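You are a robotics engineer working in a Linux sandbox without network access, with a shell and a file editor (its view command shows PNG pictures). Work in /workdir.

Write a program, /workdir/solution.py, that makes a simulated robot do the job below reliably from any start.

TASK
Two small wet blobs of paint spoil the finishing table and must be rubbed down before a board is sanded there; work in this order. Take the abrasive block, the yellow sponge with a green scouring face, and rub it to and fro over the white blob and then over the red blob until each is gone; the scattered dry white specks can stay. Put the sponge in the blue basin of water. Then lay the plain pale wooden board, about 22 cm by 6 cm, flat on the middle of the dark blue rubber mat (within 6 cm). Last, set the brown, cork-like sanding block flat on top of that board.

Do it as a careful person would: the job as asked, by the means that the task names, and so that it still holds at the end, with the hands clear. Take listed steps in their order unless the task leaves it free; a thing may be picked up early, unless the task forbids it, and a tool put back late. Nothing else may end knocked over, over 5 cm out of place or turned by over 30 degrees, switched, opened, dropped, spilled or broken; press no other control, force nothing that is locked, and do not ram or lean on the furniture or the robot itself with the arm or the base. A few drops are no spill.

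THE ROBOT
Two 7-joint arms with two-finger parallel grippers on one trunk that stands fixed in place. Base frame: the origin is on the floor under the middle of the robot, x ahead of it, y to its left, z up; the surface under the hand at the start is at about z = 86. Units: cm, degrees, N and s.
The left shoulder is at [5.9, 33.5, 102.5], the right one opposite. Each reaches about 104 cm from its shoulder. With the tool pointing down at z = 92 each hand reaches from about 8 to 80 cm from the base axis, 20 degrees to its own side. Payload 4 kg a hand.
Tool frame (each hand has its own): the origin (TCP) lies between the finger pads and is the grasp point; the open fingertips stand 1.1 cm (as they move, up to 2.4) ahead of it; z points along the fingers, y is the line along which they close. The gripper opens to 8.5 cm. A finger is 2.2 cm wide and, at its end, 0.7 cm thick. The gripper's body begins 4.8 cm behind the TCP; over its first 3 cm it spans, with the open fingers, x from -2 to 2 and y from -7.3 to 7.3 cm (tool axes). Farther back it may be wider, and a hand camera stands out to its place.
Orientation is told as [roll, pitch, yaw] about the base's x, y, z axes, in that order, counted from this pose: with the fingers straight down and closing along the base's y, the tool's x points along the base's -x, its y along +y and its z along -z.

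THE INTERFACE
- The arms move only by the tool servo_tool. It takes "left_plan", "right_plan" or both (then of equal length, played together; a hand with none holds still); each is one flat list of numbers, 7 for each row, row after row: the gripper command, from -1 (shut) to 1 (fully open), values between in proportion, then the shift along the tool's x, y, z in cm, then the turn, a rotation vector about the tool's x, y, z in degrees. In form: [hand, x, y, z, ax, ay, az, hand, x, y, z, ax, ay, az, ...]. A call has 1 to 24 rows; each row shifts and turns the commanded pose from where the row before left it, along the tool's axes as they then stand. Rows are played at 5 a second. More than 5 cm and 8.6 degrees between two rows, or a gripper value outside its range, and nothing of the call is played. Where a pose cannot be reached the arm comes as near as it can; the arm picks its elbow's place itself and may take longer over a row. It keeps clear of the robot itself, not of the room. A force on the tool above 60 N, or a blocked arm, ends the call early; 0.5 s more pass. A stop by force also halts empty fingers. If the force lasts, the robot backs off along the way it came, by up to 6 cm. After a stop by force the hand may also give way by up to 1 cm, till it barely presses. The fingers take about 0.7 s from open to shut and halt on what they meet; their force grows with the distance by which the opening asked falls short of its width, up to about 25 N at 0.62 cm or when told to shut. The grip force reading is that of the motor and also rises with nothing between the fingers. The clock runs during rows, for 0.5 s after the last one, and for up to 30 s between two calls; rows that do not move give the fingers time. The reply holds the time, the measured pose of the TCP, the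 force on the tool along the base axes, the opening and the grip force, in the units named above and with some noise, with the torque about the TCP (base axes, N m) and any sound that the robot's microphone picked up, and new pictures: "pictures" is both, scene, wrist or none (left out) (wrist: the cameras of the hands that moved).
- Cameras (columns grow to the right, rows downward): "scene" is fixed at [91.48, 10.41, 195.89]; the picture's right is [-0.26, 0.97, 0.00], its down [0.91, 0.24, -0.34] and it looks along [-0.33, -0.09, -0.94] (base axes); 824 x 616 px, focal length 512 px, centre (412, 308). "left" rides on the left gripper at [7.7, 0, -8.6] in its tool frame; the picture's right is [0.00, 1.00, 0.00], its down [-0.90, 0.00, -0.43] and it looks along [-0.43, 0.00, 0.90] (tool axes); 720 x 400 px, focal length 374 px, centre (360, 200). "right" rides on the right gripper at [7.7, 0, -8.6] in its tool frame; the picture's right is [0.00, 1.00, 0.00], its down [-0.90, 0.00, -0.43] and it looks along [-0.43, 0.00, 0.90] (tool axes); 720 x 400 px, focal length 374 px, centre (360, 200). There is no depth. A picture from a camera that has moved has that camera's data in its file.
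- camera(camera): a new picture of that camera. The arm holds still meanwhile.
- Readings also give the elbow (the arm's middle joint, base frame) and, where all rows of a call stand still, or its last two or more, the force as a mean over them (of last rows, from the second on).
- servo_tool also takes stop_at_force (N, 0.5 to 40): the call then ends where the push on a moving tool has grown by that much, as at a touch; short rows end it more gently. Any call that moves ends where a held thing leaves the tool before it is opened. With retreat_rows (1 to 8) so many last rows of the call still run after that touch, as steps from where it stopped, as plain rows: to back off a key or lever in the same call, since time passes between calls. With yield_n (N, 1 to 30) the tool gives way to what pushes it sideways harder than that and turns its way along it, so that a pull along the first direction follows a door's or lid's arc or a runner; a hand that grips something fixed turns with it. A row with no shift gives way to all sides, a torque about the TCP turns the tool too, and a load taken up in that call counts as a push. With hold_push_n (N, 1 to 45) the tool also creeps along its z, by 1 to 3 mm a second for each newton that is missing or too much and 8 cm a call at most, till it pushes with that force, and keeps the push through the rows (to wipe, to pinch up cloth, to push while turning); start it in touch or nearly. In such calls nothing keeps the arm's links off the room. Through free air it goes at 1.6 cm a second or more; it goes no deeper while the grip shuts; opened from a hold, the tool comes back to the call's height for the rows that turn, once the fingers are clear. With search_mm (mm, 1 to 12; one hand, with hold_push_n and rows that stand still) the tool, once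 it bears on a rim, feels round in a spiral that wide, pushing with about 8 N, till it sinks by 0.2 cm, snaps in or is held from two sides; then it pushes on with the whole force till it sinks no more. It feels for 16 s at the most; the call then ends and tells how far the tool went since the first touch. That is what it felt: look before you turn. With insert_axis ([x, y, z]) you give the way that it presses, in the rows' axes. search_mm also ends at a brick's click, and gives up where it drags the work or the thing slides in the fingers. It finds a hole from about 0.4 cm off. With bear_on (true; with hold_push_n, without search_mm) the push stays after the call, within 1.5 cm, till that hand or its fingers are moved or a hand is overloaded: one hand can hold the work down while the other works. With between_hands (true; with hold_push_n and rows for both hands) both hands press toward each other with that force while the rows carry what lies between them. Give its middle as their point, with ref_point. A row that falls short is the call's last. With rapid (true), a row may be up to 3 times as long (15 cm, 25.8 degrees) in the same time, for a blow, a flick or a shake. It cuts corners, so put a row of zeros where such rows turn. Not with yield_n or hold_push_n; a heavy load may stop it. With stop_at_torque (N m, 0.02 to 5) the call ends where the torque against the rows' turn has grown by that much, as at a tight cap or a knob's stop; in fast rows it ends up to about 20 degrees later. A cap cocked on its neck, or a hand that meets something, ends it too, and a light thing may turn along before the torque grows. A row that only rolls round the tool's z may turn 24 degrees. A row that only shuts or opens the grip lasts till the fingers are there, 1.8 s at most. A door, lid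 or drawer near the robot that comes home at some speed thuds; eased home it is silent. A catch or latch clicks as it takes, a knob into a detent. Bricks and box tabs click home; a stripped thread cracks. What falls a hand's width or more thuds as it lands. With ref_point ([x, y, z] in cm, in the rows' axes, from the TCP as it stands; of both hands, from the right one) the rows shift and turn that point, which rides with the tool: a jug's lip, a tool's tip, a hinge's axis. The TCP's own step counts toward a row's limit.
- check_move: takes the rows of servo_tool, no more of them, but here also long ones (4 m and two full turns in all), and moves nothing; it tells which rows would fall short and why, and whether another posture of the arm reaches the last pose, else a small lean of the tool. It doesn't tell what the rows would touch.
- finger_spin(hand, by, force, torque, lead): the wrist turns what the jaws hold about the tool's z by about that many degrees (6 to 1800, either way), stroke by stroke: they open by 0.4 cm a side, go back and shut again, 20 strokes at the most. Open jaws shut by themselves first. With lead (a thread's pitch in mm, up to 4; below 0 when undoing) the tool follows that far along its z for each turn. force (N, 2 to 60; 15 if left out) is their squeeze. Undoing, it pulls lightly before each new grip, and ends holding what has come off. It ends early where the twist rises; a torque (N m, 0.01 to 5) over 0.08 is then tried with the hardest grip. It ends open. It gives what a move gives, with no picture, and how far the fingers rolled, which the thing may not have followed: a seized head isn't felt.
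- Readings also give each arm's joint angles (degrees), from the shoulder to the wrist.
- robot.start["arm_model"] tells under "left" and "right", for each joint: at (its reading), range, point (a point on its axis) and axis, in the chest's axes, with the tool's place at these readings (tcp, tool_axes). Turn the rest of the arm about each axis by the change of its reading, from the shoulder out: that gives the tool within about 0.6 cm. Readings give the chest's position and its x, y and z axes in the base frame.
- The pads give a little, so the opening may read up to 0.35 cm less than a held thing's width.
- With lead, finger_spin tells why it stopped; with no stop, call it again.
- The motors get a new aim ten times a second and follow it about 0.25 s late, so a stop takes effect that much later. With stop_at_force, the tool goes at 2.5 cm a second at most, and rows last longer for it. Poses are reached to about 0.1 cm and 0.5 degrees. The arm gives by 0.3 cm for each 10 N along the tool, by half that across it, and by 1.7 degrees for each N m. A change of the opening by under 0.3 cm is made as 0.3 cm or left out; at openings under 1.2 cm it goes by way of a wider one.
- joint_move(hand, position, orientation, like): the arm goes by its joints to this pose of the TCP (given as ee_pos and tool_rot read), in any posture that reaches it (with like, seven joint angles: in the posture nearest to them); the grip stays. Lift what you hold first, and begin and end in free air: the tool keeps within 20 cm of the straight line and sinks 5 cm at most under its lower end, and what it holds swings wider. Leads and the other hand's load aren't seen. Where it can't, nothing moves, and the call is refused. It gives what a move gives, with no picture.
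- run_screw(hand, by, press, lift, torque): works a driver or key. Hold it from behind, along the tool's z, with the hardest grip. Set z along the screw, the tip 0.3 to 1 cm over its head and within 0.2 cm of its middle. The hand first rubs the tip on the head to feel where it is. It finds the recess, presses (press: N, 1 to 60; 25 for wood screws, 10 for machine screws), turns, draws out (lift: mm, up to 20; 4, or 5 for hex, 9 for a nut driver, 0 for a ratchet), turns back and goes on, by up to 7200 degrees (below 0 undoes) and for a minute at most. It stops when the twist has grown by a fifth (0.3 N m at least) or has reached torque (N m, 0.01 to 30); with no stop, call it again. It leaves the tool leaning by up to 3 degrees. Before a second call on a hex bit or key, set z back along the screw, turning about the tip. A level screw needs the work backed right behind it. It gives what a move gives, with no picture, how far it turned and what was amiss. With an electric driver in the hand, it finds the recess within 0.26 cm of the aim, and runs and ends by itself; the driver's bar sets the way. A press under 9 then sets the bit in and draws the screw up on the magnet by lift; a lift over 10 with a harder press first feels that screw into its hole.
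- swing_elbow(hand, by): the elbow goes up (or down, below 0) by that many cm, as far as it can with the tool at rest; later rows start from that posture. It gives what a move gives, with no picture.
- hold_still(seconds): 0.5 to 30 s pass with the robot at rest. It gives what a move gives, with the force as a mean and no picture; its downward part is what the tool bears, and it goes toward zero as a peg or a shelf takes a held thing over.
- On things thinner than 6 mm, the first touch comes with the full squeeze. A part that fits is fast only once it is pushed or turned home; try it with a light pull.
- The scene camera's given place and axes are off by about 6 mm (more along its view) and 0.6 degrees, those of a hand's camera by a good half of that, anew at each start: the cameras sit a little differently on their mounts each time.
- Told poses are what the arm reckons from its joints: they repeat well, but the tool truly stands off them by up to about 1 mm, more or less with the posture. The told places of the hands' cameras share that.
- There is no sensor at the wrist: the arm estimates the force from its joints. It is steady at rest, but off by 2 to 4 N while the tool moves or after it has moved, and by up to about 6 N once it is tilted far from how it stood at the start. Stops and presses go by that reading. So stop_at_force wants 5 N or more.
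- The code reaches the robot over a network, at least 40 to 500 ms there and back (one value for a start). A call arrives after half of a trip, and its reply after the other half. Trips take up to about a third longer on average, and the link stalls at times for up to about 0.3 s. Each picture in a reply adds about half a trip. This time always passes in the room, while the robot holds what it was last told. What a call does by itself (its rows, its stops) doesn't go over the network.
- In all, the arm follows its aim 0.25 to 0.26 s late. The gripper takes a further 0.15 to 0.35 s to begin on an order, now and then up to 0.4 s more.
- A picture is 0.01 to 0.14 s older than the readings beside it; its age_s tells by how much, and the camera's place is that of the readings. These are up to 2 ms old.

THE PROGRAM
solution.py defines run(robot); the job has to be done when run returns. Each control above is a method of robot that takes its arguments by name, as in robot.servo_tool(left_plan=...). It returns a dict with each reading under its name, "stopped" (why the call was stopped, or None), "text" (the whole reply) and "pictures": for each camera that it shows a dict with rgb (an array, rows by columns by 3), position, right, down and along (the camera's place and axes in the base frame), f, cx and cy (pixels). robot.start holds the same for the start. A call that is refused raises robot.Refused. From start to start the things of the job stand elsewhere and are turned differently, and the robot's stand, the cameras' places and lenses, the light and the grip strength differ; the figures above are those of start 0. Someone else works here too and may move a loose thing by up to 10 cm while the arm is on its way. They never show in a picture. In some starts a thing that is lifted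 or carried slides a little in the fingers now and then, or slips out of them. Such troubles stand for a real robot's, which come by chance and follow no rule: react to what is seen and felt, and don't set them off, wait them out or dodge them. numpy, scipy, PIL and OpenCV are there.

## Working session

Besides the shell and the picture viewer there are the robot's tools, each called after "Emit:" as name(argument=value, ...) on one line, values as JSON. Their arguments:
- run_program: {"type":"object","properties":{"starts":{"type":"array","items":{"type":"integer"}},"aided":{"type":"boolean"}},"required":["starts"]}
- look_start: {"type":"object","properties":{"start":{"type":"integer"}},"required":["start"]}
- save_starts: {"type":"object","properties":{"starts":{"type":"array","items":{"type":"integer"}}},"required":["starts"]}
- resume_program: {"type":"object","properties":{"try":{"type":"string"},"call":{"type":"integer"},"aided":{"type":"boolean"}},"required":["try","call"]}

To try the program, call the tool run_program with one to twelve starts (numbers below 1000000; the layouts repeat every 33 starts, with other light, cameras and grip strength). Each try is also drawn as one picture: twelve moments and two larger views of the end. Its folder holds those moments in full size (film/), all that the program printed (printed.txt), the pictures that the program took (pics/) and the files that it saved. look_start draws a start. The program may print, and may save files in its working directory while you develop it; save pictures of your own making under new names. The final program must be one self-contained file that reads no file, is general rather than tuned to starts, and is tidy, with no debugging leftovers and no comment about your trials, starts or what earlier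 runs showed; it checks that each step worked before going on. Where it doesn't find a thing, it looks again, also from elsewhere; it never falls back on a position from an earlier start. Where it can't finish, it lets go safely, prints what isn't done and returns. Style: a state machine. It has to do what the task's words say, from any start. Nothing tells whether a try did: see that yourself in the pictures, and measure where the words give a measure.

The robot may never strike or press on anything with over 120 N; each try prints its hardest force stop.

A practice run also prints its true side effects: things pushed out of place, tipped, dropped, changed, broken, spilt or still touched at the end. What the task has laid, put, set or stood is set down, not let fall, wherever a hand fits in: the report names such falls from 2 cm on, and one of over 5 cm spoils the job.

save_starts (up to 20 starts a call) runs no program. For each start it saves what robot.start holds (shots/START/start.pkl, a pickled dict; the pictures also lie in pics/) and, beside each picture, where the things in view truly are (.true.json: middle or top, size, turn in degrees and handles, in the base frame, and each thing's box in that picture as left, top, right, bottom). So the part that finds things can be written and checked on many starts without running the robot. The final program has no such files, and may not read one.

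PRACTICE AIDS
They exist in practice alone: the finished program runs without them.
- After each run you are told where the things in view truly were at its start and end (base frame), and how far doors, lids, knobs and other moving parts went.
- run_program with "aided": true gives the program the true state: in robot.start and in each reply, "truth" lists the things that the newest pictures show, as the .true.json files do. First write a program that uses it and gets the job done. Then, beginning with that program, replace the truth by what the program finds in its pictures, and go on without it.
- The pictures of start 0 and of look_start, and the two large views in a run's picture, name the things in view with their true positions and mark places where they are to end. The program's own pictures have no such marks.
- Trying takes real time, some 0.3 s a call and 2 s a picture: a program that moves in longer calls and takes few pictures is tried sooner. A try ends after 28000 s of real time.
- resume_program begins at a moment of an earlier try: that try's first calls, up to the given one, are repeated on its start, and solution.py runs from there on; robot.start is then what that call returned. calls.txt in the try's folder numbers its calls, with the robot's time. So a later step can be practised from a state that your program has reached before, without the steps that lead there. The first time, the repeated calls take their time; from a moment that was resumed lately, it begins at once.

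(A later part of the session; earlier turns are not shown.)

Emit:
run_program(starts=[99,100,101,102,103,104,105,106,107,127,130,131])

```text
start 99: the program ran to its end; ended at 434 s after 174 calls; force stops 0; side effects: none; picture: runs/022_start99/film.png
truly, at the start (base frame, cm): grout sponge middle [37.1, 2.9, 87.6]; water basin middle [63.9, 28.3, 90.0], turned -4.0 degrees; maple offcut middle [59.8, -21.8, 86.9], turned -120.0 degrees; sanding mat middle [87.0, -11.5, 86.2], turned 102.0 degrees; sanding block middle [34.2, -7.4, 87.5], turned 0.0 degrees; tack cloth middle [31.8, 39.6, 86.3], its own corners [[39.0, 48.6, 86.4], [23.4, 46.9, 86.3], [24.8, 31.2, 86.3], [40.4, 32.9, 86.4]], 100% lying open; caulking gun trigger middle [37.5, -30.4, 87.8], turned to -0.0 degrees (shut 0.0, open 20.0); caulking gun middle [36.3, -36.3, 88.1], turned 10.0 degrees
truly, at the end (base frame, cm): grout sponge middle [64.2, 28.2, 88.0]; water basin middle [63.9, 28.3, 90.0], turned -4.0 degrees; maple offcut middle [87.2, -12.1, 87.3], turned -165.0 degrees; sanding mat middle [87.0, -11.5, 86.2], turned 102.0 degrees; sanding block middle [87.5, -12.5, 89.8], turned 14.0 degrees; caulking gun middle [36.3, -36.3, 88.1], turned 10.0 degrees; tack cloth middle [31.8, 39.6, 86.3], its own corners [[39.0, 48.6, 86.4], [23.4, 46.9, 86.3], [24.8, 31.2, 86.3], [40.4, 32.9, 86.4]], 100% lying open; nozzle cap middle [34.9, -59.9, 88.8], turned 10.0 degrees; caulking gun trigger middle [37.5, -30.4, 87.8], turned to -0.0 degrees (shut 0.0, open 20.0)
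truly, parts that move: caulking gun trigger turns from 0 (shut) to 20 (open) degrees: -0 at the start, -0 to -0 on the way, -0 at the end; plinth frame turns from -1 (shut) to 1 (open) degrees: -1 at the start, -1 to -1 on the way, -1 at the end; spray bottle trigger turns from 0 (shut) to 20 (open) degrees: -0 at the start, -0 to -0 on the way, -0 at the end
0 s: find_blobs
28 s: take_sponge
62 s: rub_white
183 s: rub_red
267 s: dunk_sponge
285 s: check_sponge
290 s: take_board
323 s: lay_board
336 s: check_board
341 s: take_block
  trouble: the sanding block has left the hand
374 s: take_block
411 s: set_block
429 s: check_block
The job is done.

start 100: the program ran to its end; ended at 342 s after 138 calls; force stops 0; side effects: none; picture: runs/022_start100/film.png
truly, at the start (base frame, cm): grout sponge middle [26.1, 16.8, 87.6]; water basin middle [66.5, 18.4, 90.0], turned 176.0 degrees; maple offcut middle [52.0, -22.0, 86.9], turned -180.0 degrees; sanding mat middle [86.5, -23.6, 86.2], turned 111.0 degrees; sanding block middle [25.9, -12.1, 87.5], turned 142.0 degrees; tack cloth middle [31.8, 29.7, 86.3], its own corners [[39.0, 38.6, 86.4], [23.3, 36.9, 86.3], [24.8, 21.2, 86.3], [40.4, 22.9, 86.4]], 100% lying open; caulking gun trigger middle [37.5, -40.4, 87.8], turned to -0.0 degrees (shut 0.0, open 20.0)
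truly, at the end (base frame, cm): grout sponge middle [65.4, 19.1, 88.0]; water basin middle [66.5, 18.4, 90.0], turned 176.0 degrees; maple offcut middle [87.1, -23.2, 87.3], turned -165.0 degrees; sanding mat middle [86.5, -23.6, 86.2], turned 111.0 degrees; sanding block middle [87.0, -22.8, 89.8], turned 15.0 degrees; caulking gun middle [36.3, -46.2, 88.1], turned 10.0 degrees; caulking gun trigger middle [37.5, -40.4, 87.8], turned to -0.0 degrees (shut 0.0, open 20.0); tack cloth middle [31.8, 29.7, 86.3], its own corners [[39.0, 38.6, 86.4], [23.3, 36.9, 86.3], [24.8, 21.2, 86.3], [40.4, 22.9, 86.4]], 100% lying open; nozzle cap middle [34.9, -69.9, 88.8], turned 10.0 degrees
truly, parts that move: caulking gun trigger turns from 0 (shut) to 20 (open) degrees: -0 at the start, -0 to -0 on the way, -0 at the end; plinth frame turns from -1 (shut) to 1 (open) degrees: -1 at the start, -1 to -1 on the way, -1 at the end; spray bottle trigger turns from 0 (shut) to 20 (open) degrees: -0 at the start, -0 to -0 on the way, -0 at the end
0 s: find_blobs
27 s: take_sponge
58 s: rub_white
134 s: rub_red
212 s: dunk_sponge
230 s: check_sponge
235 s: take_board
268 s: lay_board
282 s: check_board
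287 s: take_block
319 s: set_block
338 s: check_block
The job is done.

start 101: the program ran to its end; ended at 2487 s after 941 calls; force stops 0; side effects: none; picture: runs/022_start101/film.png
truly, at the start (base frame, cm): grout sponge middle [35.8, 18.7, 87.6]; water basin middle [66.0, 22.1, 90.0], turned -8.0 degrees; maple offcut middle [60.7, -19.8, 86.9], turned 88.0 degrees; sanding mat middle [90.0, -15.6, 86.2], turned 85.0 degrees; sanding block middle [30.2, 0.9, 87.5], turned -34.0 degrees; caulking gun trigger middle [37.5, -35.4, 87.8], turned to -0.0 degrees (shut 0.0, open 20.0); tack cloth middle [31.8, 34.6, 86.3], its own corners [[39.0, 43.6, 86.4], [23.4, 41.9, 86.3], [24.8, 26.2, 86.3], [40.4, 27.9, 86.4]], 100% lying open; caulking gun middle [36.3, -41.3, 88.1], turned 10.0 degrees
truly, at the end (base frame, cm): grout sponge middle [68.5, 21.4, 88.0]; water basin middle [68.8, 22.0, 90.0], turned -25.0 degrees; maple offcut middle [90.1, -15.5, 87.3], turned 13.0 degrees; sanding mat middle [90.0, -15.6, 86.2], turned 85.0 degrees; sanding block middle [30.2, 0.9, 87.5], turned -34.0 degrees; caulking gun middle [36.3, -41.3, 88.1], turned 10.0 degrees; caulking gun trigger middle [37.5, -35.4, 87.8], turned to -0.0 degrees (shut 0.0, open 20.0); tack cloth middle [31.8, 34.6, 86.3], its own corners [[39.0, 43.6, 86.4], [23.4, 41.9, 86.3], [24.8, 26.2, 86.3], [40.4, 27.9, 86.4]], 100% lying open; nozzle cap middle [34.9, -64.9, 88.8], turned 10.0 degrees
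truly, parts that move: caulking gun trigger turns from 0 (shut) to 20 (open) degrees: -0 at the start, -0 to -0 on the way, -0 at the end; plinth frame turns from -1 (shut) to 1 (open) degrees: -1 at the start, -1 to -1 on the way, -1 at the end; leveling leg screw turns from -432 (shut) to 432 (open) degrees: -360 at the start, -360 to -360 on the way, -360 at the end
0 s: find_blobs
47 s: take_sponge
137 s: rub_white
242 s: rub_red
286 s: dunk_sponge
306 s: check_sponge
375 s: take_board
545 s: lay_board
563 s: check_board
740 s: take_block
910 s: check_board
1064 s: take_board
  trouble: the fingers did not close on the board
1210 s: take_board
  trouble: stopped in row 12 (right hand): the force on the tool changed by as much as was asked; the commanded pose now lies on the row's line, as far along as the tool got
1366 s: take_board
  trouble: stopped in row 3 (left hand): the force on the tool changed by as much as was asked; the commanded pose now lies on the row's line, as far along as the tool got
1526 s: take_board
  trouble: stopped in row 12 (right hand): the force on the tool changed by as much as was asked; the commanded pose now lies on the row's line, as far along as the tool got
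1690 s: take_board
  trouble: a finger met something above the table
1837 s: take_board
  trouble: a finger met something above the table
1996 s: take_board
  trouble: a finger met something above the table
2156 s: take_board
  trouble: a finger met something above the table
2319 s: take_board
  trouble: a finger met something above the table
Not done: lay the board on the mat; set the sanding block on the board

start 102: the program ran to its end; ended at 710 s after 307 calls; force stops 0; side effects: none; picture: runs/022_start102/film.png
truly, at the start (base frame, cm): grout sponge middle [22.5, 15.3, 87.6]; water basin middle [59.1, 39.5, 90.0], turned 63.0 degrees; maple offcut middle [54.1, -26.4, 86.9], turned 93.0 degrees; sanding mat middle [86.4, -12.9, 86.2], turned -76.0 degrees; sanding block middle [29.1, 1.2, 87.5], turned -174.0 degrees; caulking gun trigger middle [37.5, -30.4, 87.8], turned to -0.0 degrees (shut 0.0, open 20.0); tack cloth middle [31.8, 39.6, 86.3], its own corners [[39.0, 48.6, 86.4], [23.4, 46.9, 86.3], [24.8, 31.2, 86.3], [40.4, 32.9, 86.4]], 100% lying open; caulking gun middle [36.3, -36.3, 88.1], turned 10.0 degrees
truly, at the end (base frame, cm): grout sponge middle [59.5, 39.4, 88.0]; water basin middle [59.1, 39.5, 90.0], turned 63.0 degrees; maple offcut middle [86.3, -13.6, 87.3], turned 32.0 degrees; sanding mat middle [86.4, -12.9, 86.2], turned -76.0 degrees; sanding block middle [86.5, -13.7, 89.8], turned -148.0 degrees; caulking gun middle [36.3, -36.3, 88.1], turned 10.0 degrees; tack cloth middle [31.8, 39.6, 86.3], its own corners [[39.0, 48.6, 86.4], [23.4, 46.9, 86.3], [24.8, 31.2, 86.3], [40.4, 32.9, 86.4]], 100% lying open; nozzle cap middle [34.9, -59.9, 88.8], turned 10.0 degrees; caulking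 gun trigger middle [37.5, -30.4, 87.8], turned to -0.0 degrees (shut 0.0, open 20.0)
truly, parts that move: caulking gun trigger turns from 0 (shut) to 20 (open) degrees: -0 at the start, -0 to -0 on the way, -0 at the end; spray bottle trigger turns from 0 (shut) to 20 (open) degrees: -0 at the start, -0 to -0 on the way, -0 at the end; plinth frame turns from -1 (shut) to 1 (open) degrees: -1 at the start, -1 to -1 on the way, -1 at the end; leveling leg screw turns from -432 (shut) to 432 (open) degrees: -360 at the start, -360 to -360 on the way, -360 at the end
0 s: find_blobs
  trouble: the red blob is not to be seen
110 s: find_blobs
  trouble: the red blob is not to be seen
212 s: find_blobs
  trouble: the red blob is not to be seen
312 s: find_blobs
350 s: take_sponge
376 s: rub_white
453 s: rub_red
528 s: dunk_sponge
546 s: check_sponge
550 s: take_board
592 s: lay_board
605 s: check_board
610 s: take_block
642 s: stop_over
654 s: check_board
660 s: take_block
691 s: set_block
706 s: check_block
The job is done.

start 103: the program ran to its end; ended at 368 s after 148 calls; force stops 0; side effects: none; picture: runs/022_start103/film.png
truly, at the start (base frame, cm): grout sponge middle [35.7, 13.6, 87.6]; water basin middle [59.1, 24.9, 90.0], turned -172.0 degrees; maple offcut middle [57.0, -22.0, 86.9], turned 180.0 degrees; sanding mat middle [90.0, -14.6, 86.2], turned 71.0 degrees; sanding block middle [29.6, -3.7, 87.5], turned 127.0 degrees; tack cloth middle [36.8, 29.6, 86.3], its own corners [[44.0, 38.5, 86.4], [28.4, 36.8, 86.3], [29.8, 21.2, 86.3], [45.4, 22.9, 86.4]], 100% lying open; caulking gun trigger middle [42.5, -40.4, 87.8], turned to -0.0 degrees (shut 0.0, open 20.0)
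truly, at the end (base frame, cm): grout sponge middle [59.0, 25.1, 88.0]; water basin middle [59.1, 24.9, 90.0], turned -172.0 degrees; maple offcut middle [90.5, -15.1, 87.3], turned -165.0 degrees; sanding mat middle [90.0, -14.6, 86.2], turned 71.0 degrees; sanding block middle [91.0, -15.6, 89.8], turned 15.0 degrees; caulking gun middle [41.3, -46.3, 88.1], turned 10.0 degrees; caulking gun trigger middle [42.5, -40.4, 87.8], turned to -0.0 degrees (shut 0.0, open 20.0); tack cloth middle [36.8, 29.6, 86.3], its own corners [[44.0, 38.5, 86.4], [28.4, 36.8, 86.3], [29.8, 21.2, 86.3], [45.4, 22.9, 86.4]], 100% lying open; nozzle cap middle [39.9, -69.9, 88.8], turned 10.0 degrees
truly, parts that move: caulking gun trigger turns from 0 (shut) to 20 (open) degrees: -0 at the start, -0 to -0 on the way, -0 at the end; plinth frame turns from -1 (shut) to 1 (open) degrees: -1 at the start, -1 to -1 on the way, -1 at the end; spray bottle trigger turns from 0 (shut) to 20 (open) degrees: -0 at the start, -0 to -0 on the way, -0 at the end
0 s: find_blobs
28 s: take_sponge
59 s: rub_white
141 s: rub_red
227 s: dunk_sponge
246 s: check_sponge
252 s: take_board
288 s: lay_board
302 s: check_board
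307 s: take_block
341 s: set_block
363 s: check_block
The job is done.

start 104: the program ran to its end; ended at 413 s after 155 calls; force stops 0; side effects: none; picture: runs/022_start104/film.png
truly, at the start (base frame, cm): grout sponge middle [24.4, 12.9, 87.6]; water basin middle [64.8, 28.2, 90.0], turned -12.0 degrees; maple offcut middle [70.3, -20.6, 86.9], turned -104.0 degrees; sanding mat middle [90.6, -11.7, 86.2], turned 94.0 degrees; sanding block middle [26.0, -5.8, 87.5], turned 111.0 degrees; tack cloth middle [31.8, 34.7, 86.3], its own corners [[39.0, 43.6, 86.4], [23.3, 41.9, 86.3], [24.8, 26.2, 86.3], [40.4, 27.9, 86.4]], 100% lying open; caulking gun trigger middle [37.5, -35.4, 87.8], turned to -0.0 degrees (shut 0.0, open 20.0); caulking gun middle [36.3, -41.2, 88.1], turned 10.0 degrees
truly, at the end (base frame, cm): grout sponge middle [64.5, 28.9, 88.0]; water basin middle [64.8, 28.2, 90.0], turned -12.0 degrees; maple offcut middle [91.2, -11.2, 87.3], turned -149.0 degrees; sanding mat middle [90.6, -11.7, 86.2], turned 94.0 degrees; sanding block middle [91.2, -10.5, 89.8], turned 31.0 degrees; caulking gun middle [36.3, -41.2, 88.1], turned 10.0 degrees; caulking gun trigger middle [37.5, -35.4, 87.8], turned to -0.0 degrees (shut 0.0, open 20.0); tack cloth middle [31.8, 34.7, 86.3], its own corners [[39.0, 43.6, 86.4], [23.3, 41.9, 86.3], [24.8, 26.2, 86.3], [40.4, 27.9, 86.4]], 100% lying open; nozzle cap middle [34.9, -64.9, 88.8], turned 10.0 degrees
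truly, parts that move: caulking gun trigger turns from 0 (shut) to 20 (open) degrees: -0 at the start, -0 to -0 on the way, -0 at the end; plinth frame turns from -1 (shut) to 1 (open) degrees: -1 at the start, -1 to -1 on the way, -1 at the end; spray bottle trigger turns from 0 (shut) to 20 (open) degrees: -0 at the start, -0 to -0 on the way, -0 at the end
0 s: find_blobs
29 s: take_sponge
65 s: rub_white
151 s: rub_red
236 s: dunk_sponge
257 s: check_sponge
264 s: take_board
  trouble: the board has been moved
293 s: take_board
333 s: lay_board
347 s: check_board
353 s: take_block
386 s: set_block
407 s: check_block
The job is done.

start 105: the program ran to its end; ended at 349 s after 145 calls; force stops 0; side effects: none; picture: runs/022_start105/film.png
truly, at the start (base frame, cm): grout sponge middle [33.4, 14.7, 87.6]; water basin middle [65.8, 25.6, 90.0], turned -2.0 degrees; maple offcut middle [63.6, -26.5, 86.9], turned 79.0 degrees; sanding mat middle [87.1, -23.4, 86.2], turned -80.0 degrees; sanding block middle [38.6, -10.0, 87.5], turned 104.0 degrees; caulking gun trigger middle [42.5, -40.4, 87.8], turned to -0.0 degrees (shut 0.0, open 20.0); caulking gun middle [41.3, -46.3, 88.1], turned 10.0 degrees; tack cloth middle [36.8, 29.6, 86.3], its own corners [[44.0, 38.5, 86.4], [28.4, 36.8, 86.3], [29.8, 21.2, 86.3], [45.4, 22.9, 86.4]], 100% lying open
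truly, at the end (base frame, cm): grout sponge middle [66.4, 25.8, 88.0]; water basin middle [65.8, 25.6, 90.0], turned -2.0 degrees; maple offcut middle [89.7, -21.2, 87.3], turned 34.0 degrees; sanding mat middle [87.1, -23.4, 86.2], turned -80.0 degrees; sanding block middle [88.8, -20.7, 89.8], turned 35.0 degrees; caulking gun middle [41.3, -46.3, 88.1], turned 10.0 degrees; caulking gun trigger middle [42.5, -40.4, 87.8], turned to -0.0 degrees (shut 0.0, open 20.0); tack cloth middle [36.8, 29.6, 86.3], its own corners [[44.0, 38.5, 86.4], [28.4, 36.8, 86.3], [29.8, 21.2, 86.3], [45.4, 22.9, 86.4]], 100% lying open; nozzle cap middle [39.9, -69.9, 88.8], turned 10.0 degrees
truly, parts that move: caulking gun trigger turns from 0 (shut) to 20 (open) degrees: -0 at the start, -0 to -0 on the way, -0 at the end; plinth frame turns from -1 (shut) to 1 (open) degrees: -1 at the start, -1 to -1 on the way, -1 at the end; spray bottle trigger turns from 0 (shut) to 20 (open) degrees: -0 at the start, -0 to -0 on the way, -0 at the end
0 s: find_blobs
26 s: take_sponge
57 s: rub_white
137 s: rub_red
216 s: dunk_sponge
236 s: check_sponge
243 s: take_board
280 s: lay_board
292 s: check_board
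296 s: take_block
328 s: set_block
344 s: check_block
The job is done.

start 106: the program ran to its end; ended at 335 s after 137 calls; force stops 0; side effects: none; picture: runs/022_start106/film.png
truly, at the start (base frame, cm): grout sponge middle [33.8, 12.2, 87.6]; water basin middle [63.1, 10.1, 90.0], turned -90.0 degrees; maple offcut middle [65.2, -35.0, 86.9], turned -117.0 degrees; sanding mat middle [90.4, -19.2, 86.2], turned -81.0 degrees; sanding block middle [37.9, -9.4, 87.5], turned 68.0 degrees; caulking gun trigger middle [37.5, -40.4, 87.8], turned to -0.0 degrees (shut 0.0, open 20.0); tack cloth middle [31.8, 29.7, 86.3], its own corners [[39.0, 38.6, 86.4], [23.3, 36.9, 86.3], [24.8, 21.2, 86.3], [40.4, 22.9, 86.4]], 100% lying open; caulking gun middle [36.3, -46.2, 88.1], turned 10.0 degrees
truly, at the end (base frame, cm): grout sponge middle [63.5, 10.7, 88.0]; water basin middle [63.4, 10.4, 90.0], turned -92.0 degrees; maple offcut middle [90.1, -19.3, 87.3], turned -147.0 degrees; sanding mat middle [90.4, -19.2, 86.2], turned -81.0 degrees; sanding block middle [90.7, -19.1, 89.8], turned 33.0 degrees; caulking gun middle [36.3, -46.2, 88.1], turned 10.0 degrees; caulking gun trigger middle [37.5, -40.4, 87.8], turned to -0.0 degrees (shut 0.0, open 20.0); tack cloth middle [31.8, 29.7, 86.3], its own corners [[39.0, 38.6, 86.4], [23.3, 36.9, 86.3], [24.8, 21.2, 86.3], [40.4, 22.9, 86.4]], 100% lying open; nozzle cap middle [34.9, -69.9, 88.8], turned 10.0 degrees
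truly, parts that move: caulking gun trigger turns from 0 (shut) to 20 (open) degrees: -0 at the start, -0 to -0 on the way, -0 at the end; plinth frame turns from -1 (shut) to 1 (open) degrees: -1 at the start, -1 to -1 on the way, -1 at the end
0 s: find_blobs
28 s: take_sponge
60 s: rub_white
129 s: rub_red
206 s: dunk_sponge
225 s: check_sponge
230 s: take_board
265 s: lay_board
278 s: check_board
283 s: take_block
313 s: set_block
329 s: check_block
The job is done.

start 107: the program ran to its end; ended at 428 s after 173 calls; force stops 0; side effects: none; picture: runs/022_start107/film.png
truly, at the start (base frame, cm): grout sponge middle [28.0, 19.9, 87.6]; water basin middle [67.0, 33.5, 90.0], turned -94.0 degrees; maple offcut middle [59.9, -31.2, 86.9], turned 85.0 degrees; sanding mat middle [81.7, -13.5, 86.2], turned 96.0 degrees; sanding block middle [26.7, -6.8, 87.5], turned 97.0 degrees; caulking gun trigger middle [37.5, -35.4, 87.8], turned to -0.0 degrees (shut 0.0, open 20.0); caulking gun middle [36.3, -41.3, 88.1], turned 10.0 degrees; tack cloth middle [31.8, 34.6, 86.3], its own corners [[39.0, 43.6, 86.4], [23.4, 41.9, 86.3], [24.8, 26.2, 86.3], [40.4, 27.9, 86.4]], 100% lying open
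truly, at the end (base frame, cm): grout sponge middle [66.7, 33.0, 88.0]; water basin middle [67.0, 33.5, 90.0], turned -94.0 degrees; maple offcut middle [81.6, -12.8, 87.3], turned 41.0 degrees; sanding mat middle [81.7, -13.5, 86.2], turned 96.0 degrees; sanding block middle [81.7, -12.2, 89.8], turned 41.0 degrees; caulking gun middle [36.3, -41.3, 88.1], turned 10.0 degrees; caulking gun trigger middle [37.5, -35.4, 87.8], turned to -0.0 degrees (shut 0.0, open 20.0); tack cloth middle [31.8, 34.6, 86.3], its own corners [[39.0, 43.6, 86.4], [23.4, 41.9, 86.3], [24.8, 26.2, 86.3], [40.4, 27.9, 86.4]], 100% lying open; nozzle cap middle [34.9, -64.9, 88.8], turned 10.0 degrees
truly, parts that move: caulking gun trigger turns from 0 (shut) to 20 (open) degrees: -0 at the start, -0 to -0 on the way, -0 at the end; plinth frame turns from -1 (shut) to 1 (open) degrees: -1 at the start, -1 to -1 on the way, -1 at the end
0 s: find_blobs
26 s: take_sponge
57 s: rub_white
135 s: rub_red
214 s: dunk_sponge
234 s: check_sponge
243 s: take_board
279 s: lay_board
292 s: check_board
297 s: take_block
  trouble: the sanding block has left the hand
332 s: take_block
368 s: set_block
  trouble: the sanding block has left the hand
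374 s: check_board
379 s: take_block
408 s: set_block
423 s: check_block
The job is done.

start 127: the program ran to its end; ended at 368 s after 147 calls; force stops 0; side effects: none; picture: runs/022_start127/film.png
truly, at the start (base frame, cm): grout sponge middle [82.5, -20.6, 87.6]; water basin middle [64.2, -33.5, 90.0], turned -4.0 degrees; maple offcut middle [73.0, 17.0, 86.9], turned 0.0 degrees; sanding mat middle [38.2, 23.5, 86.2], turned 176.0 degrees; sanding block middle [90.9, -2.8, 87.5], turned -169.0 degrees; pull tray middle [35.0, -28.0, 88.0], turned 0.0 degrees; short brass bar pull middle [32.8, -26.5, 86.9], turned -3.0 degrees; short black bar pull middle [32.9, -31.4, 86.9], turned 1.0 degrees; short nickel bar pull middle [32.8, -36.0, 86.9], turned -1.0 degrees; leveling leg screw middle [35.0, -51.0, 91.1], turned to -360.0 degrees (shut -432.0, open 432.0); spray bottle middle [30.0, 50.0, 99.5], turned 0.0 degrees; plinth frame middle [55.0, -57.0, 95.9], turned to -1.0 degrees (shut -1.0, open 1.0)
truly, at the end (base frame, cm): grout sponge middle [64.2, -32.9, 88.0]; water basin middle [64.2, -33.5, 90.0], turned -4.0 degrees; maple offcut middle [37.7, 23.9, 87.3], turned 59.0 degrees; sanding mat middle [38.2, 23.5, 86.2], turned 176.0 degrees; sanding block middle [36.5, 23.3, 89.8], turned 74.0 degrees; spray bottle trigger middle [26.3, 50.0, 108.5], turned to -0.0 degrees (shut 0.0, open 20.0); spray bottle middle [30.0, 50.0, 99.5], turned 0.0 degrees; short nickel bar pull middle [32.8, -36.0, 86.9], turned -1.0 degrees; plinth frame middle [55.0, -57.0, 95.9], turned to -1.0 degrees (shut -1.0, open 1.0); short black bar pull middle [32.9, -31.4, 86.9], turned 1.0 degrees; pull tray middle [35.0, -28.0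, 88.0], turned 0.0 degrees; short brass bar pull middle [32.8, -26.5, 86.9], turned -3.0 degrees; white countertop sample middle [28.6, 63.5, 87.0], turned 3.0 degrees; black countertop sample middle [40.1, 63.6, 87.0], turned 3.0 degrees; cedar shim middle [33.1, 71.7, 86.4], turned 0.0 degrees
truly, parts that move: leveling leg screw turns from -432 (shut) to 432 (open) degrees: -360 at the start, -360 to -360 on the way, -360 at the end; plinth frame turns from -1 (shut) to 1 (open) degrees: -1 at the start, -1 to -1 on the way, -1 at the end; spray bottle trigger turns from 0 (shut) to 20 (open) degrees: -0 at the start, -0 to -0 on the way, -0 at the end; caulking gun trigger turns from 0 (shut) to 20 (open) degrees: -0 at the start, -0 to -0 on the way, -0 at the end
0 s: find_blobs
28 s: take_sponge
61 s: rub_white
131 s: rub_red
215 s: dunk_sponge
234 s: check_sponge
239 s: take_board
276 s: lay_board
290 s: check_board
299 s: take_block
333 s: set_block
352 s: check_block
The job is done.

start 130: the program ran to its end; ended at 398 s after 154 calls; force stops 0; side effects: none; picture: runs/022_start130/film.png
truly, at the start (base frame, cm): grout sponge middle [33.9, 11.5, 87.6]; water basin middle [62.9, 31.6, 90.0], turned -27.0 degrees; maple offcut middle [57.9, -34.7, 86.9], turned 69.0 degrees; sanding mat middle [87.9, -11.7, 86.2], turned 95.0 degrees; sanding block middle [35.6, -8.5, 87.5], turned -67.0 degrees; tack cloth middle [31.8, 34.6, 86.3], its own corners [[39.0, 43.6, 86.4], [23.4, 41.9, 86.3], [24.8, 26.2, 86.3], [40.4, 27.9, 86.4]], 100% lying open; caulking gun trigger middle [37.5, -35.4, 87.8], turned to -0.0 degrees (shut 0.0, open 20.0); caulking gun middle [36.3, -41.3, 88.1], turned 10.0 degrees
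truly, at the end (base frame, cm): grout sponge middle [61.8, 32.2, 88.0]; water basin middle [62.9, 31.6, 90.0], turned -27.0 degrees; maple offcut middle [87.8, -11.8, 87.3], turned 18.0 degrees; sanding mat middle [87.9, -11.7, 86.2], turned 95.0 degrees; sanding block middle [87.3, -11.6, 89.8], turned -162.0 degrees; caulking gun middle [36.3, -41.3, 88.1], turned 10.0 degrees; caulking gun trigger middle [37.5, -35.4, 87.8], turned to -0.0 degrees (shut 0.0, open 20.0); tack cloth middle [31.8, 34.6, 86.3], its own corners [[39.0, 43.6, 86.4], [23.4, 41.9, 86.3], [24.8, 26.2, 86.3], [40.4, 27.9, 86.4]], 100% lying open; nozzle cap middle [34.9, -64.9, 88.8], turned 10.0 degrees
truly, parts that move: caulking gun trigger turns from 0 (shut) to 20 (open) degrees: -0 at the start, -0 to -0 on the way, -0 at the end; plinth frame turns from -1 (shut) to 1 (open) degrees: -1 at the start, -1 to -1 on the way, -1 at the end; leveling leg screw turns from -432 (shut) to 432 (open) degrees: -360 at the start, -360 to -360 on the way, -360 at the end
0 s: find_blobs
27 s: take_sponge
62 s: rub_white
139 s: rub_red
218 s: dunk_sponge
237 s: check_sponge
241 s: take_board
278 s: lay_board
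  trouble: the board has left the hand
283 s: check_board
288 s: take_board
322 s: lay_board
336 s: check_board
341 s: take_block
374 s: set_block
392 s: check_block
The job is done.

start 131: the program ran to its end; ended at 351 s after 136 calls; force stops 0; side effects: none; picture: runs/022_start131/film.png
truly, at the start (base frame, cm): grout sponge middle [26.7, 4.3, 87.6]; water basin middle [56.6, 30.0, 90.0], turned -87.0 degrees; maple offcut middle [59.0, -28.9, 86.9], turned 102.0 degrees; sanding mat middle [87.5, -13.1, 86.2], turned -96.0 degrees; sanding block middle [26.4, -14.5, 87.5], turned -166.0 degrees; tack cloth middle [31.8, 29.6, 86.3], its own corners [[39.0, 38.6, 86.4], [23.4, 36.9, 86.3], [24.8, 21.2, 86.3], [40.4, 22.9, 86.4]], 100% lying open; caulking gun trigger middle [37.5, -40.4, 87.8], turned to -0.0 degrees (shut 0.0, open 20.0); caulking gun middle [36.3, -46.3, 88.1], turned 10.0 degrees
truly, at the end (base frame, cm): grout sponge middle [56.3, 30.0, 88.0]; water basin middle [56.6, 30.0, 90.0], turned -87.0 degrees; maple offcut middle [87.6, -13.3, 87.3], turned 147.0 degrees; sanding mat middle [87.5, -13.1, 86.2], turned -96.0 degrees; sanding block middle [87.9, -13.8, 89.8], turned -33.0 degrees; caulking gun middle [36.3, -46.3, 88.1], turned 10.0 degrees; caulking gun trigger middle [37.5, -40.4, 87.8], turned to -0.0 degrees (shut 0.0, open 20.0); tack cloth middle [31.8, 29.6, 86.3], its own corners [[39.0, 38.6, 86.4], [23.4, 36.9, 86.3], [24.8, 21.2, 86.3], [40.4, 22.9, 86.4]], 100% lying open; nozzle cap middle [34.9, -69.9, 88.8], turned 10.0 degrees
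truly, parts that move: caulking gun trigger turns from 0 (shut) to 20 (open) degrees: -0 at the start, -0 to -0 on the way, -0 at the end; plinth frame turns from -1 (shut) to 1 (open) degrees: -1 at the start, -1 to -1 on the way, -1 at the end
0 s: find_blobs
27 s: take_sponge
59 s: rub_white
136 s: rub_red
210 s: dunk_sponge
229 s: check_sponge
233 s: take_board
273 s: lay_board
286 s: check_board
292 s: take_block
326 s: set_block
345 s: check_block
The job is done.
```

```bash
cd /workdir; ls runs/022_start101/pics | grep png | head -12 | tr '\n' ' '; ls runs/022_start102/pics | grep png | head -30 | tr '\n' ' '; cat dev/mont.py dev/pic.py; python3 - <<'E'
import sys,glob,cv2,numpy as np
sys.path.insert(0,'dev')
from mont import mont
ims=[]
for s in (101,102):
    sc=sorted(glob.glob(f'runs/022_start{s}/pics/*_scene.png'))[1]
    hp=[p for p in sorted(glob.glob(f'runs/022_start{s}/pics/*t.png')) if '/000_' not in p]
    ims.append(np.hstack([cv2.imread(sc),np.vstack([cv2.resize(cv2.imread(p),(554,308)) for p in hp[:2]])]))
cv2.imwrite('view/a.png',np.vstack(ims))
E
```

```text
000_left.png 000_right.png 000_scene.png 006_scene.png 010_left.png 017_left.png 021_scene.png 025_left.png 032_left.png 037_left.png 044_right.png 051_left.png 000_left.png 000_right.png 000_scene.png 006_scene.png 011_left.png 016_left.png 021_left.png 026_left.png 032_right.png 037_right.png 042_right.png 048_right.png 053_right.png 058_right.png 063_right.png 067_scene.png 072_left.png 077_left.png 081_left.png 086_left.png 092_right.png 097_right.png 102_right.png 106_right.png 111_right.png 116_right.png 120_right.png 125_scene.png 129_left.png 133_left.png import sys, cv2, numpy as np
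def mont(files, out, cols=2, scale=1.0, labels=None):
    ims=[]
    for i,f in enumerate(files):
        im=cv2.imread(f) if isinstance(f,str) else f.copy()
        im=cv2.resize(im,None,fx=scale,fy=scale,interpolation=cv2.INTER_AREA if scale<1 else cv2.INTER_CUBIC)
        if labels: cv2.putText(im,str(labels[i]),(5,20),0,0.7,(0,255,255),2)
        ims.append(im)
    h=max(i.shape[0] for i in ims); w=max(i.shape[1] for i in ims)
    rows=(len(ims)+cols-1)//cols
    M=np.zeros((rows*h,cols*w,3),np.uint8)
    for i,im in enumerate(ims):
        M[i//cols*h:i//cols*h+im.shape[0], i%cols*w:i%cols*w+im.shape[1]]=im
    cv2.imwrite(out,M)
import json, numpy as np, cv2
from PIL import Image
def load(path):
    j=json.load(open(path.replace('.png','.json')))
    return j
def pic(path):
    j=load(path); 
    d=dict(j); d['rgb']=np.array(Image.open(path).convert('RGB'))
    return d
```

View /workdir/view/a.png

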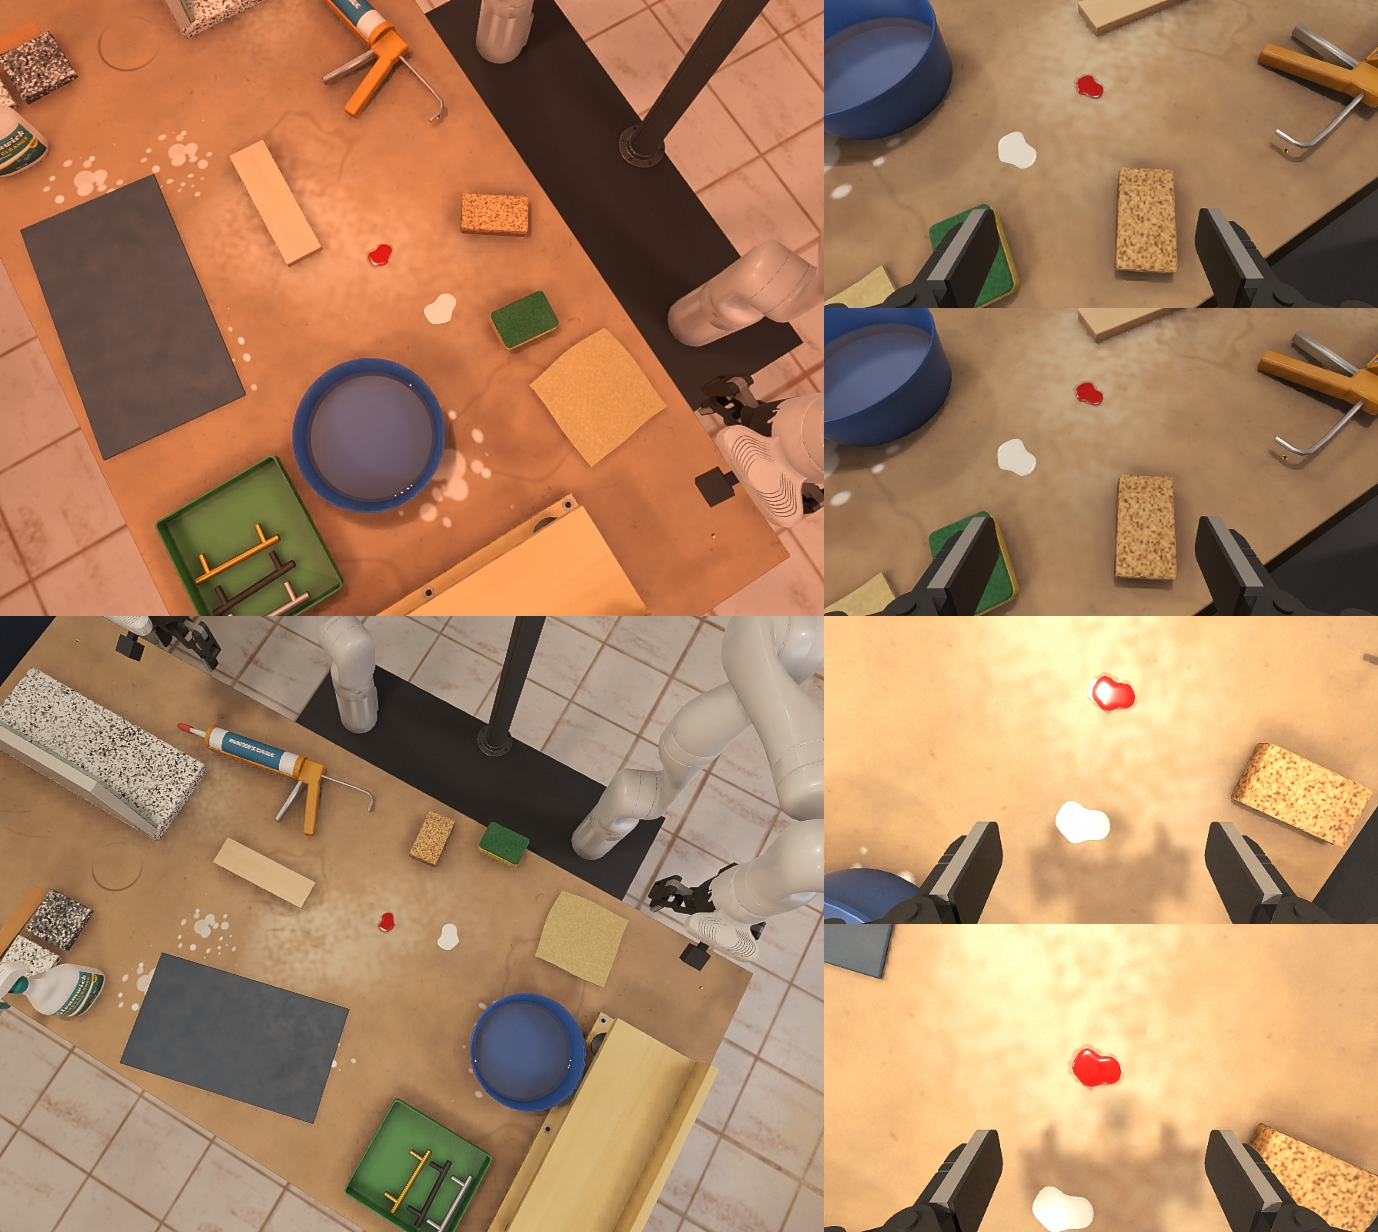

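Emit:
save_starts(starts=[101,102,200,201,202,203,204,205,206,207,208,209,210,211,212,213,214,215,216,217])

```text
shots/101: start.pkl, pics/000_scene.true.json, pics/000_right.true.json, pics/000_left.true.json
shots/102: start.pkl, pics/000_scene.true.json, pics/000_right.true.json, pics/000_left.true.json
shots/200: start.pkl, pics/000_scene.true.json, pics/000_right.true.json, pics/000_left.true.json
shots/201: start.pkl, pics/000_scene.true.json, pics/000_right.true.json, pics/000_left.true.json
shots/202: start.pkl, pics/000_scene.true.json, pics/000_right.true.json, pics/000_left.true.json
shots/203: start.pkl, pics/000_scene.true.json, pics/000_right.true.json, pics/000_left.true.json
shots/204: start.pkl, pics/000_scene.true.json, pics/000_right.true.json, pics/000_left.true.json
shots/205: start.pkl, pics/000_scene.true.json, pics/000_right.true.json, pics/000_left.true.json
shots/206: start.pkl, pics/000_scene.true.json, pics/000_right.true.json, pics/000_left.true.json
shots/207: start.pkl, pics/000_scene.true.json, pics/000_right.true.json, pics/000_left.true.json
shots/208: start.pkl, pics/000_scene.true.json, pics/000_right.true.json, pics/000_left.true.json
shots/209: start.pkl, pics/000_scene.true.json, pics/000_right.true.json, pics/000_left.true.json
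shots/210: start.pkl, pics/000_scene.true.json, pics/000_right.true.json, pics/000_left.true.json
shots/211: start.pkl, pics/000_scene.true.json, pics/000_right.true.json, pics/000_left.true.json
shots/212: start.pkl, pics/000_scene.true.json, pics/000_right.true.json, pics/000_left.true.json
shots/213: start.pkl, pics/000_scene.true.json, pics/000_right.true.json, pics/000_left.true.json
shots/214: start.pkl, pics/000_scene.true.json, pics/000_right.true.json, pics/000_left.true.json
shots/215: start.pkl, pics/000_scene.true.json, pics/000_right.true.json, pics/000_left.true.json
shots/216: start.pkl, pics/000_scene.true.json, pics/000_right.true.json, pics/000_left.true.json
shots/217: start.pkl, pics/000_scene.true.json, pics/000_right.true.json, pics/000_left.true.json
```

```bash
df -h /workdir | tail -1; du -sh /workdir/shots/200
```

```text
/dev/vda        252G  3.6G   78G   5% /
4.7M	/workdir/shots/200
```

Emit:
save_starts(starts=[218,219,220,221,222,223,224,225,226,227,228,229,230,231,232,233,234,235,236,237])

```text
shots/218: start.pkl, pics/000_scene.true.json, pics/000_right.true.json, pics/000_left.true.json
shots/219: start.pkl, pics/000_scene.true.json, pics/000_right.true.json, pics/000_left.true.json
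shots/220: start.pkl, pics/000_scene.true.json, pics/000_right.true.json, pics/000_left.true.json
shots/221: start.pkl, pics/000_scene.true.json, pics/000_right.true.json, pics/000_left.true.json
shots/222: start.pkl, pics/000_scene.true.json, pics/000_right.true.json, pics/000_left.true.json
shots/223: start.pkl, pics/000_scene.true.json, pics/000_right.true.json, pics/000_left.true.json
shots/224: start.pkl, pics/000_scene.true.json, pics/000_right.true.json, pics/000_left.true.json
shots/225: start.pkl, pics/000_scene.true.json, pics/000_right.true.json, pics/000_left.true.json
shots/226: start.pkl, pics/000_scene.true.json, pics/000_right.true.json, pics/000_left.true.json
shots/227: start.pkl, pics/000_scene.true.json, pics/000_right.true.json, pics/000_left.true.json
shots/228: start.pkl, pics/000_scene.true.json, pics/000_right.true.json, pics/000_left.true.json
shots/229: start.pkl, pics/000_scene.true.json, pics/000_right.true.json, pics/000_left.true.json
shots/230: start.pkl, pics/000_scene.true.json, pics/000_right.true.json, pics/000_left.true.json
shots/231: start.pkl, pics/000_scene.true.json, pics/000_right.true.json, pics/000_left.true.json
shots/232: start.pkl, pics/000_scene.true.json, pics/000_right.true.json, pics/000_left.true.json
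shots/233: start.pkl, pics/000_scene.true.json, pics/000_right.true.json, pics/000_left.true.json
shots/234: start.pkl, pics/000_scene.true.json, pics/000_right.true.json, pics/000_left.true.json
shots/235: start.pkl, pics/000_scene.true.json, pics/000_right.true.json, pics/000_left.true.json
shots/236: start.pkl, pics/000_scene.true.json, pics/000_right.true.json, pics/000_left.true.json
shots/237: start.pkl, pics/000_scene.true.json, pics/000_right.true.json, pics/000_left.true.json
```

Emit:
save_starts(starts=[238,239,240,241,242,243,244,245,246,247,248,249,250,251,252,253,254,255,256,257])

```text
shots/238: start.pkl, pics/000_scene.true.json, pics/000_right.true.json, pics/000_left.true.json
shots/239: start.pkl, pics/000_scene.true.json, pics/000_right.true.json, pics/000_left.true.json
shots/240: start.pkl, pics/000_scene.true.json, pics/000_right.true.json, pics/000_left.true.json
shots/241: start.pkl, pics/000_scene.true.json, pics/000_right.true.json, pics/000_left.true.json
shots/242: start.pkl, pics/000_scene.true.json, pics/000_right.true.json, pics/000_left.true.json
shots/243: start.pkl, pics/000_scene.true.json, pics/000_right.true.json, pics/000_left.true.json
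shots/244: start.pkl, pics/000_scene.true.json, pics/000_right.true.json, pics/000_left.true.json
shots/245: start.pkl, pics/000_scene.true.json, pics/000_right.true.json, pics/000_left.true.json
shots/246: start.pkl, pics/000_scene.true.json, pics/000_right.true.json, pics/000_left.true.json
shots/247: start.pkl, pics/000_scene.true.json, pics/000_right.true.json, pics/000_left.true.json
shots/248: start.pkl, pics/000_scene.true.json, pics/000_right.true.json, pics/000_left.true.json
shots/249: start.pkl, pics/000_scene.true.json, pics/000_right.true.json, pics/000_left.true.json
shots/250: start.pkl, pics/000_scene.true.json, pics/000_right.true.json, pics/000_left.true.json
shots/251: start.pkl, pics/000_scene.true.json, pics/000_right.true.json, pics/000_left.true.json
shots/252: start.pkl, pics/000_scene.true.json, pics/000_right.true.json, pics/000_left.true.json
shots/253: start.pkl, pics/000_scene.true.json, pics/000_right.true.json, pics/000_left.true.json
shots/254: start.pkl, pics/000_scene.true.json, pics/000_right.true.json, pics/000_left.true.json
shots/255: start.pkl, pics/000_scene.true.json, pics/000_right.true.json, pics/000_left.true.json
shots/256: start.pkl, pics/000_scene.true.json, pics/000_right.true.json, pics/000_left.true.json
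shots/257: start.pkl, pics/000_scene.true.json, pics/000_right.true.json, pics/000_left.true.json
```

Emit:
save_starts(starts=[258,259,260,261,262,263,264,265,266,267,268,269,270,271,272,273,274,275,276,277])

```text
shots/258: start.pkl, pics/000_scene.true.json, pics/000_right.true.json, pics/000_left.true.json
shots/259: start.pkl, pics/000_scene.true.json, pics/000_right.true.json, pics/000_left.true.json
shots/260: start.pkl, pics/000_scene.true.json, pics/000_right.true.json, pics/000_left.true.json
shots/261: start.pkl, pics/000_scene.true.json, pics/000_right.true.json, pics/000_left.true.json
shots/262: start.pkl, pics/000_scene.true.json, pics/000_right.true.json, pics/000_left.true.json
shots/263: start.pkl, pics/000_scene.true.json, pics/000_right.true.json, pics/000_left.true.json
shots/264: start.pkl, pics/000_scene.true.json, pics/000_right.true.json, pics/000_left.true.json
shots/265: start.pkl, pics/000_scene.true.json, pics/000_right.true.json, pics/000_left.true.json
shots/266: start.pkl, pics/000_scene.true.json, pics/000_right.true.json, pics/000_left.true.json
shots/267: start.pkl, pics/000_scene.true.json, pics/000_right.true.json, pics/000_left.true.json
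shots/268: start.pkl, pics/000_scene.true.json, pics/000_right.true.json, pics/000_left.true.json
shots/269: start.pkl, pics/000_scene.true.json, pics/000_right.true.json, pics/000_left.true.json
shots/270: start.pkl, pics/000_scene.true.json, pics/000_right.true.json, pics/000_left.true.json
shots/271: start.pkl, pics/000_scene.true.json, pics/000_right.true.json, pics/000_left.true.json
shots/272: start.pkl, pics/000_scene.true.json, pics/000_right.true.json, pics/000_left.true.json
shots/273: start.pkl, pics/000_scene.true.json, pics/000_right.true.json, pics/000_left.true.json
shots/274: start.pkl, pics/000_scene.true.json, pics/000_right.true.json, pics/000_left.true.json
shots/275: start.pkl, pics/000_scene.true.json, pics/000_right.true.json, pics/000_left.true.json
shots/276: start.pkl, pics/000_scene.true.json, pics/000_right.true.json, pics/000_left.true.json
shots/277: start.pkl, pics/000_scene.true.json, pics/000_right.true.json, pics/000_left.true.json
```

Emit:
save_starts(starts=[278,279,280,281,282,283,284,285,286,287,288,289,290,291,292,293,294,295,296,297])

```text
shots/278: start.pkl, pics/000_scene.true.json, pics/000_right.true.json, pics/000_left.true.json
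shots/279: start.pkl, pics/000_scene.true.json, pics/000_right.true.json, pics/000_left.true.json
shots/280: start.pkl, pics/000_scene.true.json, pics/000_right.true.json, pics/000_left.true.json
shots/281: start.pkl, pics/000_scene.true.json, pics/000_right.true.json, pics/000_left.true.json
shots/282: start.pkl, pics/000_scene.true.json, pics/000_right.true.json, pics/000_left.true.json
shots/283: start.pkl, pics/000_scene.true.json, pics/000_right.true.json, pics/000_left.true.json
shots/284: start.pkl, pics/000_scene.true.json, pics/000_right.true.json, pics/000_left.true.json
shots/285: start.pkl, pics/000_scene.true.json, pics/000_right.true.json, pics/000_left.true.json
shots/286: start.pkl, pics/000_scene.true.json, pics/000_right.true.json, pics/000_left.true.json
shots/287: start.pkl, pics/000_scene.true.json, pics/000_right.true.json, pics/000_left.true.json
shots/288: start.pkl, pics/000_scene.true.json, pics/000_right.true.json, pics/000_left.true.json
shots/289: start.pkl, pics/000_scene.true.json, pics/000_right.true.json, pics/000_left.true.json
shots/290: start.pkl, pics/000_scene.true.json, pics/000_right.true.json, pics/000_left.true.json
shots/291: start.pkl, pics/000_scene.true.json, pics/000_right.true.json, pics/000_left.true.json
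shots/292: start.pkl, pics/000_scene.true.json, pics/000_right.true.json, pics/000_left.true.json
shots/293: start.pkl, pics/000_scene.true.json, pics/000_right.true.json, pics/000_left.true.json
shots/294: start.pkl, pics/000_scene.true.json, pics/000_right.true.json, pics/000_left.true.json
shots/295: start.pkl, pics/000_scene.true.json, pics/000_right.true.json, pics/000_left.true.json
shots/296: start.pkl, pics/000_scene.true.json, pics/000_right.true.json, pics/000_left.true.json
shots/297: start.pkl, pics/000_scene.true.json, pics/000_right.true.json, pics/000_left.true.json
```

Emit:
save_starts(starts=[298,299,300,301,302,303,304,305,306,307,308,309,310,311,312,313,314,315,316,317])

```text
shots/298: start.pkl, pics/000_scene.true.json, pics/000_right.true.json, pics/000_left.true.json
shots/299: start.pkl, pics/000_scene.true.json, pics/000_right.true.json, pics/000_left.true.json
shots/300: start.pkl, pics/000_scene.true.json, pics/000_right.true.json, pics/000_left.true.json
shots/301: start.pkl, pics/000_scene.true.json, pics/000_right.true.json, pics/000_left.true.json
shots/302: start.pkl, pics/000_scene.true.json, pics/000_right.true.json, pics/000_left.true.json
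shots/303: start.pkl, pics/000_scene.true.json, pics/000_right.true.json, pics/000_left.true.json
shots/304: start.pkl, pics/000_scene.true.json, pics/000_right.true.json, pics/000_left.true.json
shots/305: start.pkl, pics/000_scene.true.json, pics/000_right.true.json, pics/000_left.true.json
shots/306: start.pkl, pics/000_scene.true.json, pics/000_right.true.json, pics/000_left.true.json
shots/307: start.pkl, pics/000_scene.true.json, pics/000_right.true.json, pics/000_left.true.json
shots/308: start.pkl, pics/000_scene.true.json, pics/000_right.true.json, pics/000_left.true.json
shots/309: start.pkl, pics/000_scene.true.json, pics/000_right.true.json, pics/000_left.true.json
shots/310: start.pkl, pics/000_scene.true.json, pics/000_right.true.json, pics/000_left.true.json
shots/311: start.pkl, pics/000_scene.true.json, pics/000_right.true.json, pics/000_left.true.json
shots/312: start.pkl, pics/000_scene.true.json, pics/000_right.true.json, pics/000_left.true.json
shots/313: start.pkl, pics/000_scene.true.json, pics/000_right.true.json, pics/000_left.true.json
shots/314: start.pkl, pics/000_scene.true.json, pics/000_right.true.json, pics/000_left.true.json
shots/315: start.pkl, pics/000_scene.true.json, pics/000_right.true.json, pics/000_left.true.json
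shots/316: start.pkl, pics/000_scene.true.json, pics/000_right.true.json, pics/000_left.true.json
shots/317: start.pkl, pics/000_scene.true.json, pics/000_right.true.json, pics/000_left.true.json
```

Emit:
save_starts(starts=[318,319,320,321,322,323,324,325,326,327,328,329,330,331,332,333,334,335,336,337])

```text
shots/318: start.pkl, pics/000_scene.true.json, pics/000_right.true.json, pics/000_left.true.json
shots/319: start.pkl, pics/000_scene.true.json, pics/000_right.true.json, pics/000_left.true.json
shots/320: start.pkl, pics/000_scene.true.json, pics/000_right.true.json, pics/000_left.true.json
shots/321: start.pkl, pics/000_scene.true.json, pics/000_right.true.json, pics/000_left.true.json
shots/322: start.pkl, pics/000_scene.true.json, pics/000_right.true.json, pics/000_left.true.json
shots/323: start.pkl, pics/000_scene.true.json, pics/000_right.true.json, pics/000_left.true.json
shots/324: start.pkl, pics/000_scene.true.json, pics/000_right.true.json, pics/000_left.true.json
shots/325: start.pkl, pics/000_scene.true.json, pics/000_right.true.json, pics/000_left.true.json
shots/326: start.pkl, pics/000_scene.true.json, pics/000_right.true.json, pics/000_left.true.json
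shots/327: start.pkl, pics/000_scene.true.json, pics/000_right.true.json, pics/000_left.true.json
shots/328: start.pkl, pics/000_scene.true.json, pics/000_right.true.json, pics/000_left.true.json
shots/329: start.pkl, pics/000_scene.true.json, pics/000_right.true.json, pics/000_left.true.json
shots/330: start.pkl, pics/000_scene.true.json, pics/000_right.true.json, pics/000_left.true.json
shots/331: start.pkl, pics/000_scene.true.json, pics/000_right.true.json, pics/000_left.true.json
shots/332: start.pkl, pics/000_scene.true.json, pics/000_right.true.json, pics/000_left.true.json
shots/333: start.pkl, pics/000_scene.true.json, pics/000_right.true.json, pics/000_left.true.json
shots/334: start.pkl, pics/000_scene.true.json, pics/000_right.true.json, pics/000_left.true.json
shots/335: start.pkl, pics/000_scene.true.json, pics/000_right.true.json, pics/000_left.true.json
shots/336: start.pkl, pics/000_scene.true.json, pics/000_right.true.json, pics/000_left.true.json
shots/337: start.pkl, pics/000_scene.true.json, pics/000_right.true.json, pics/000_left.true.json
```

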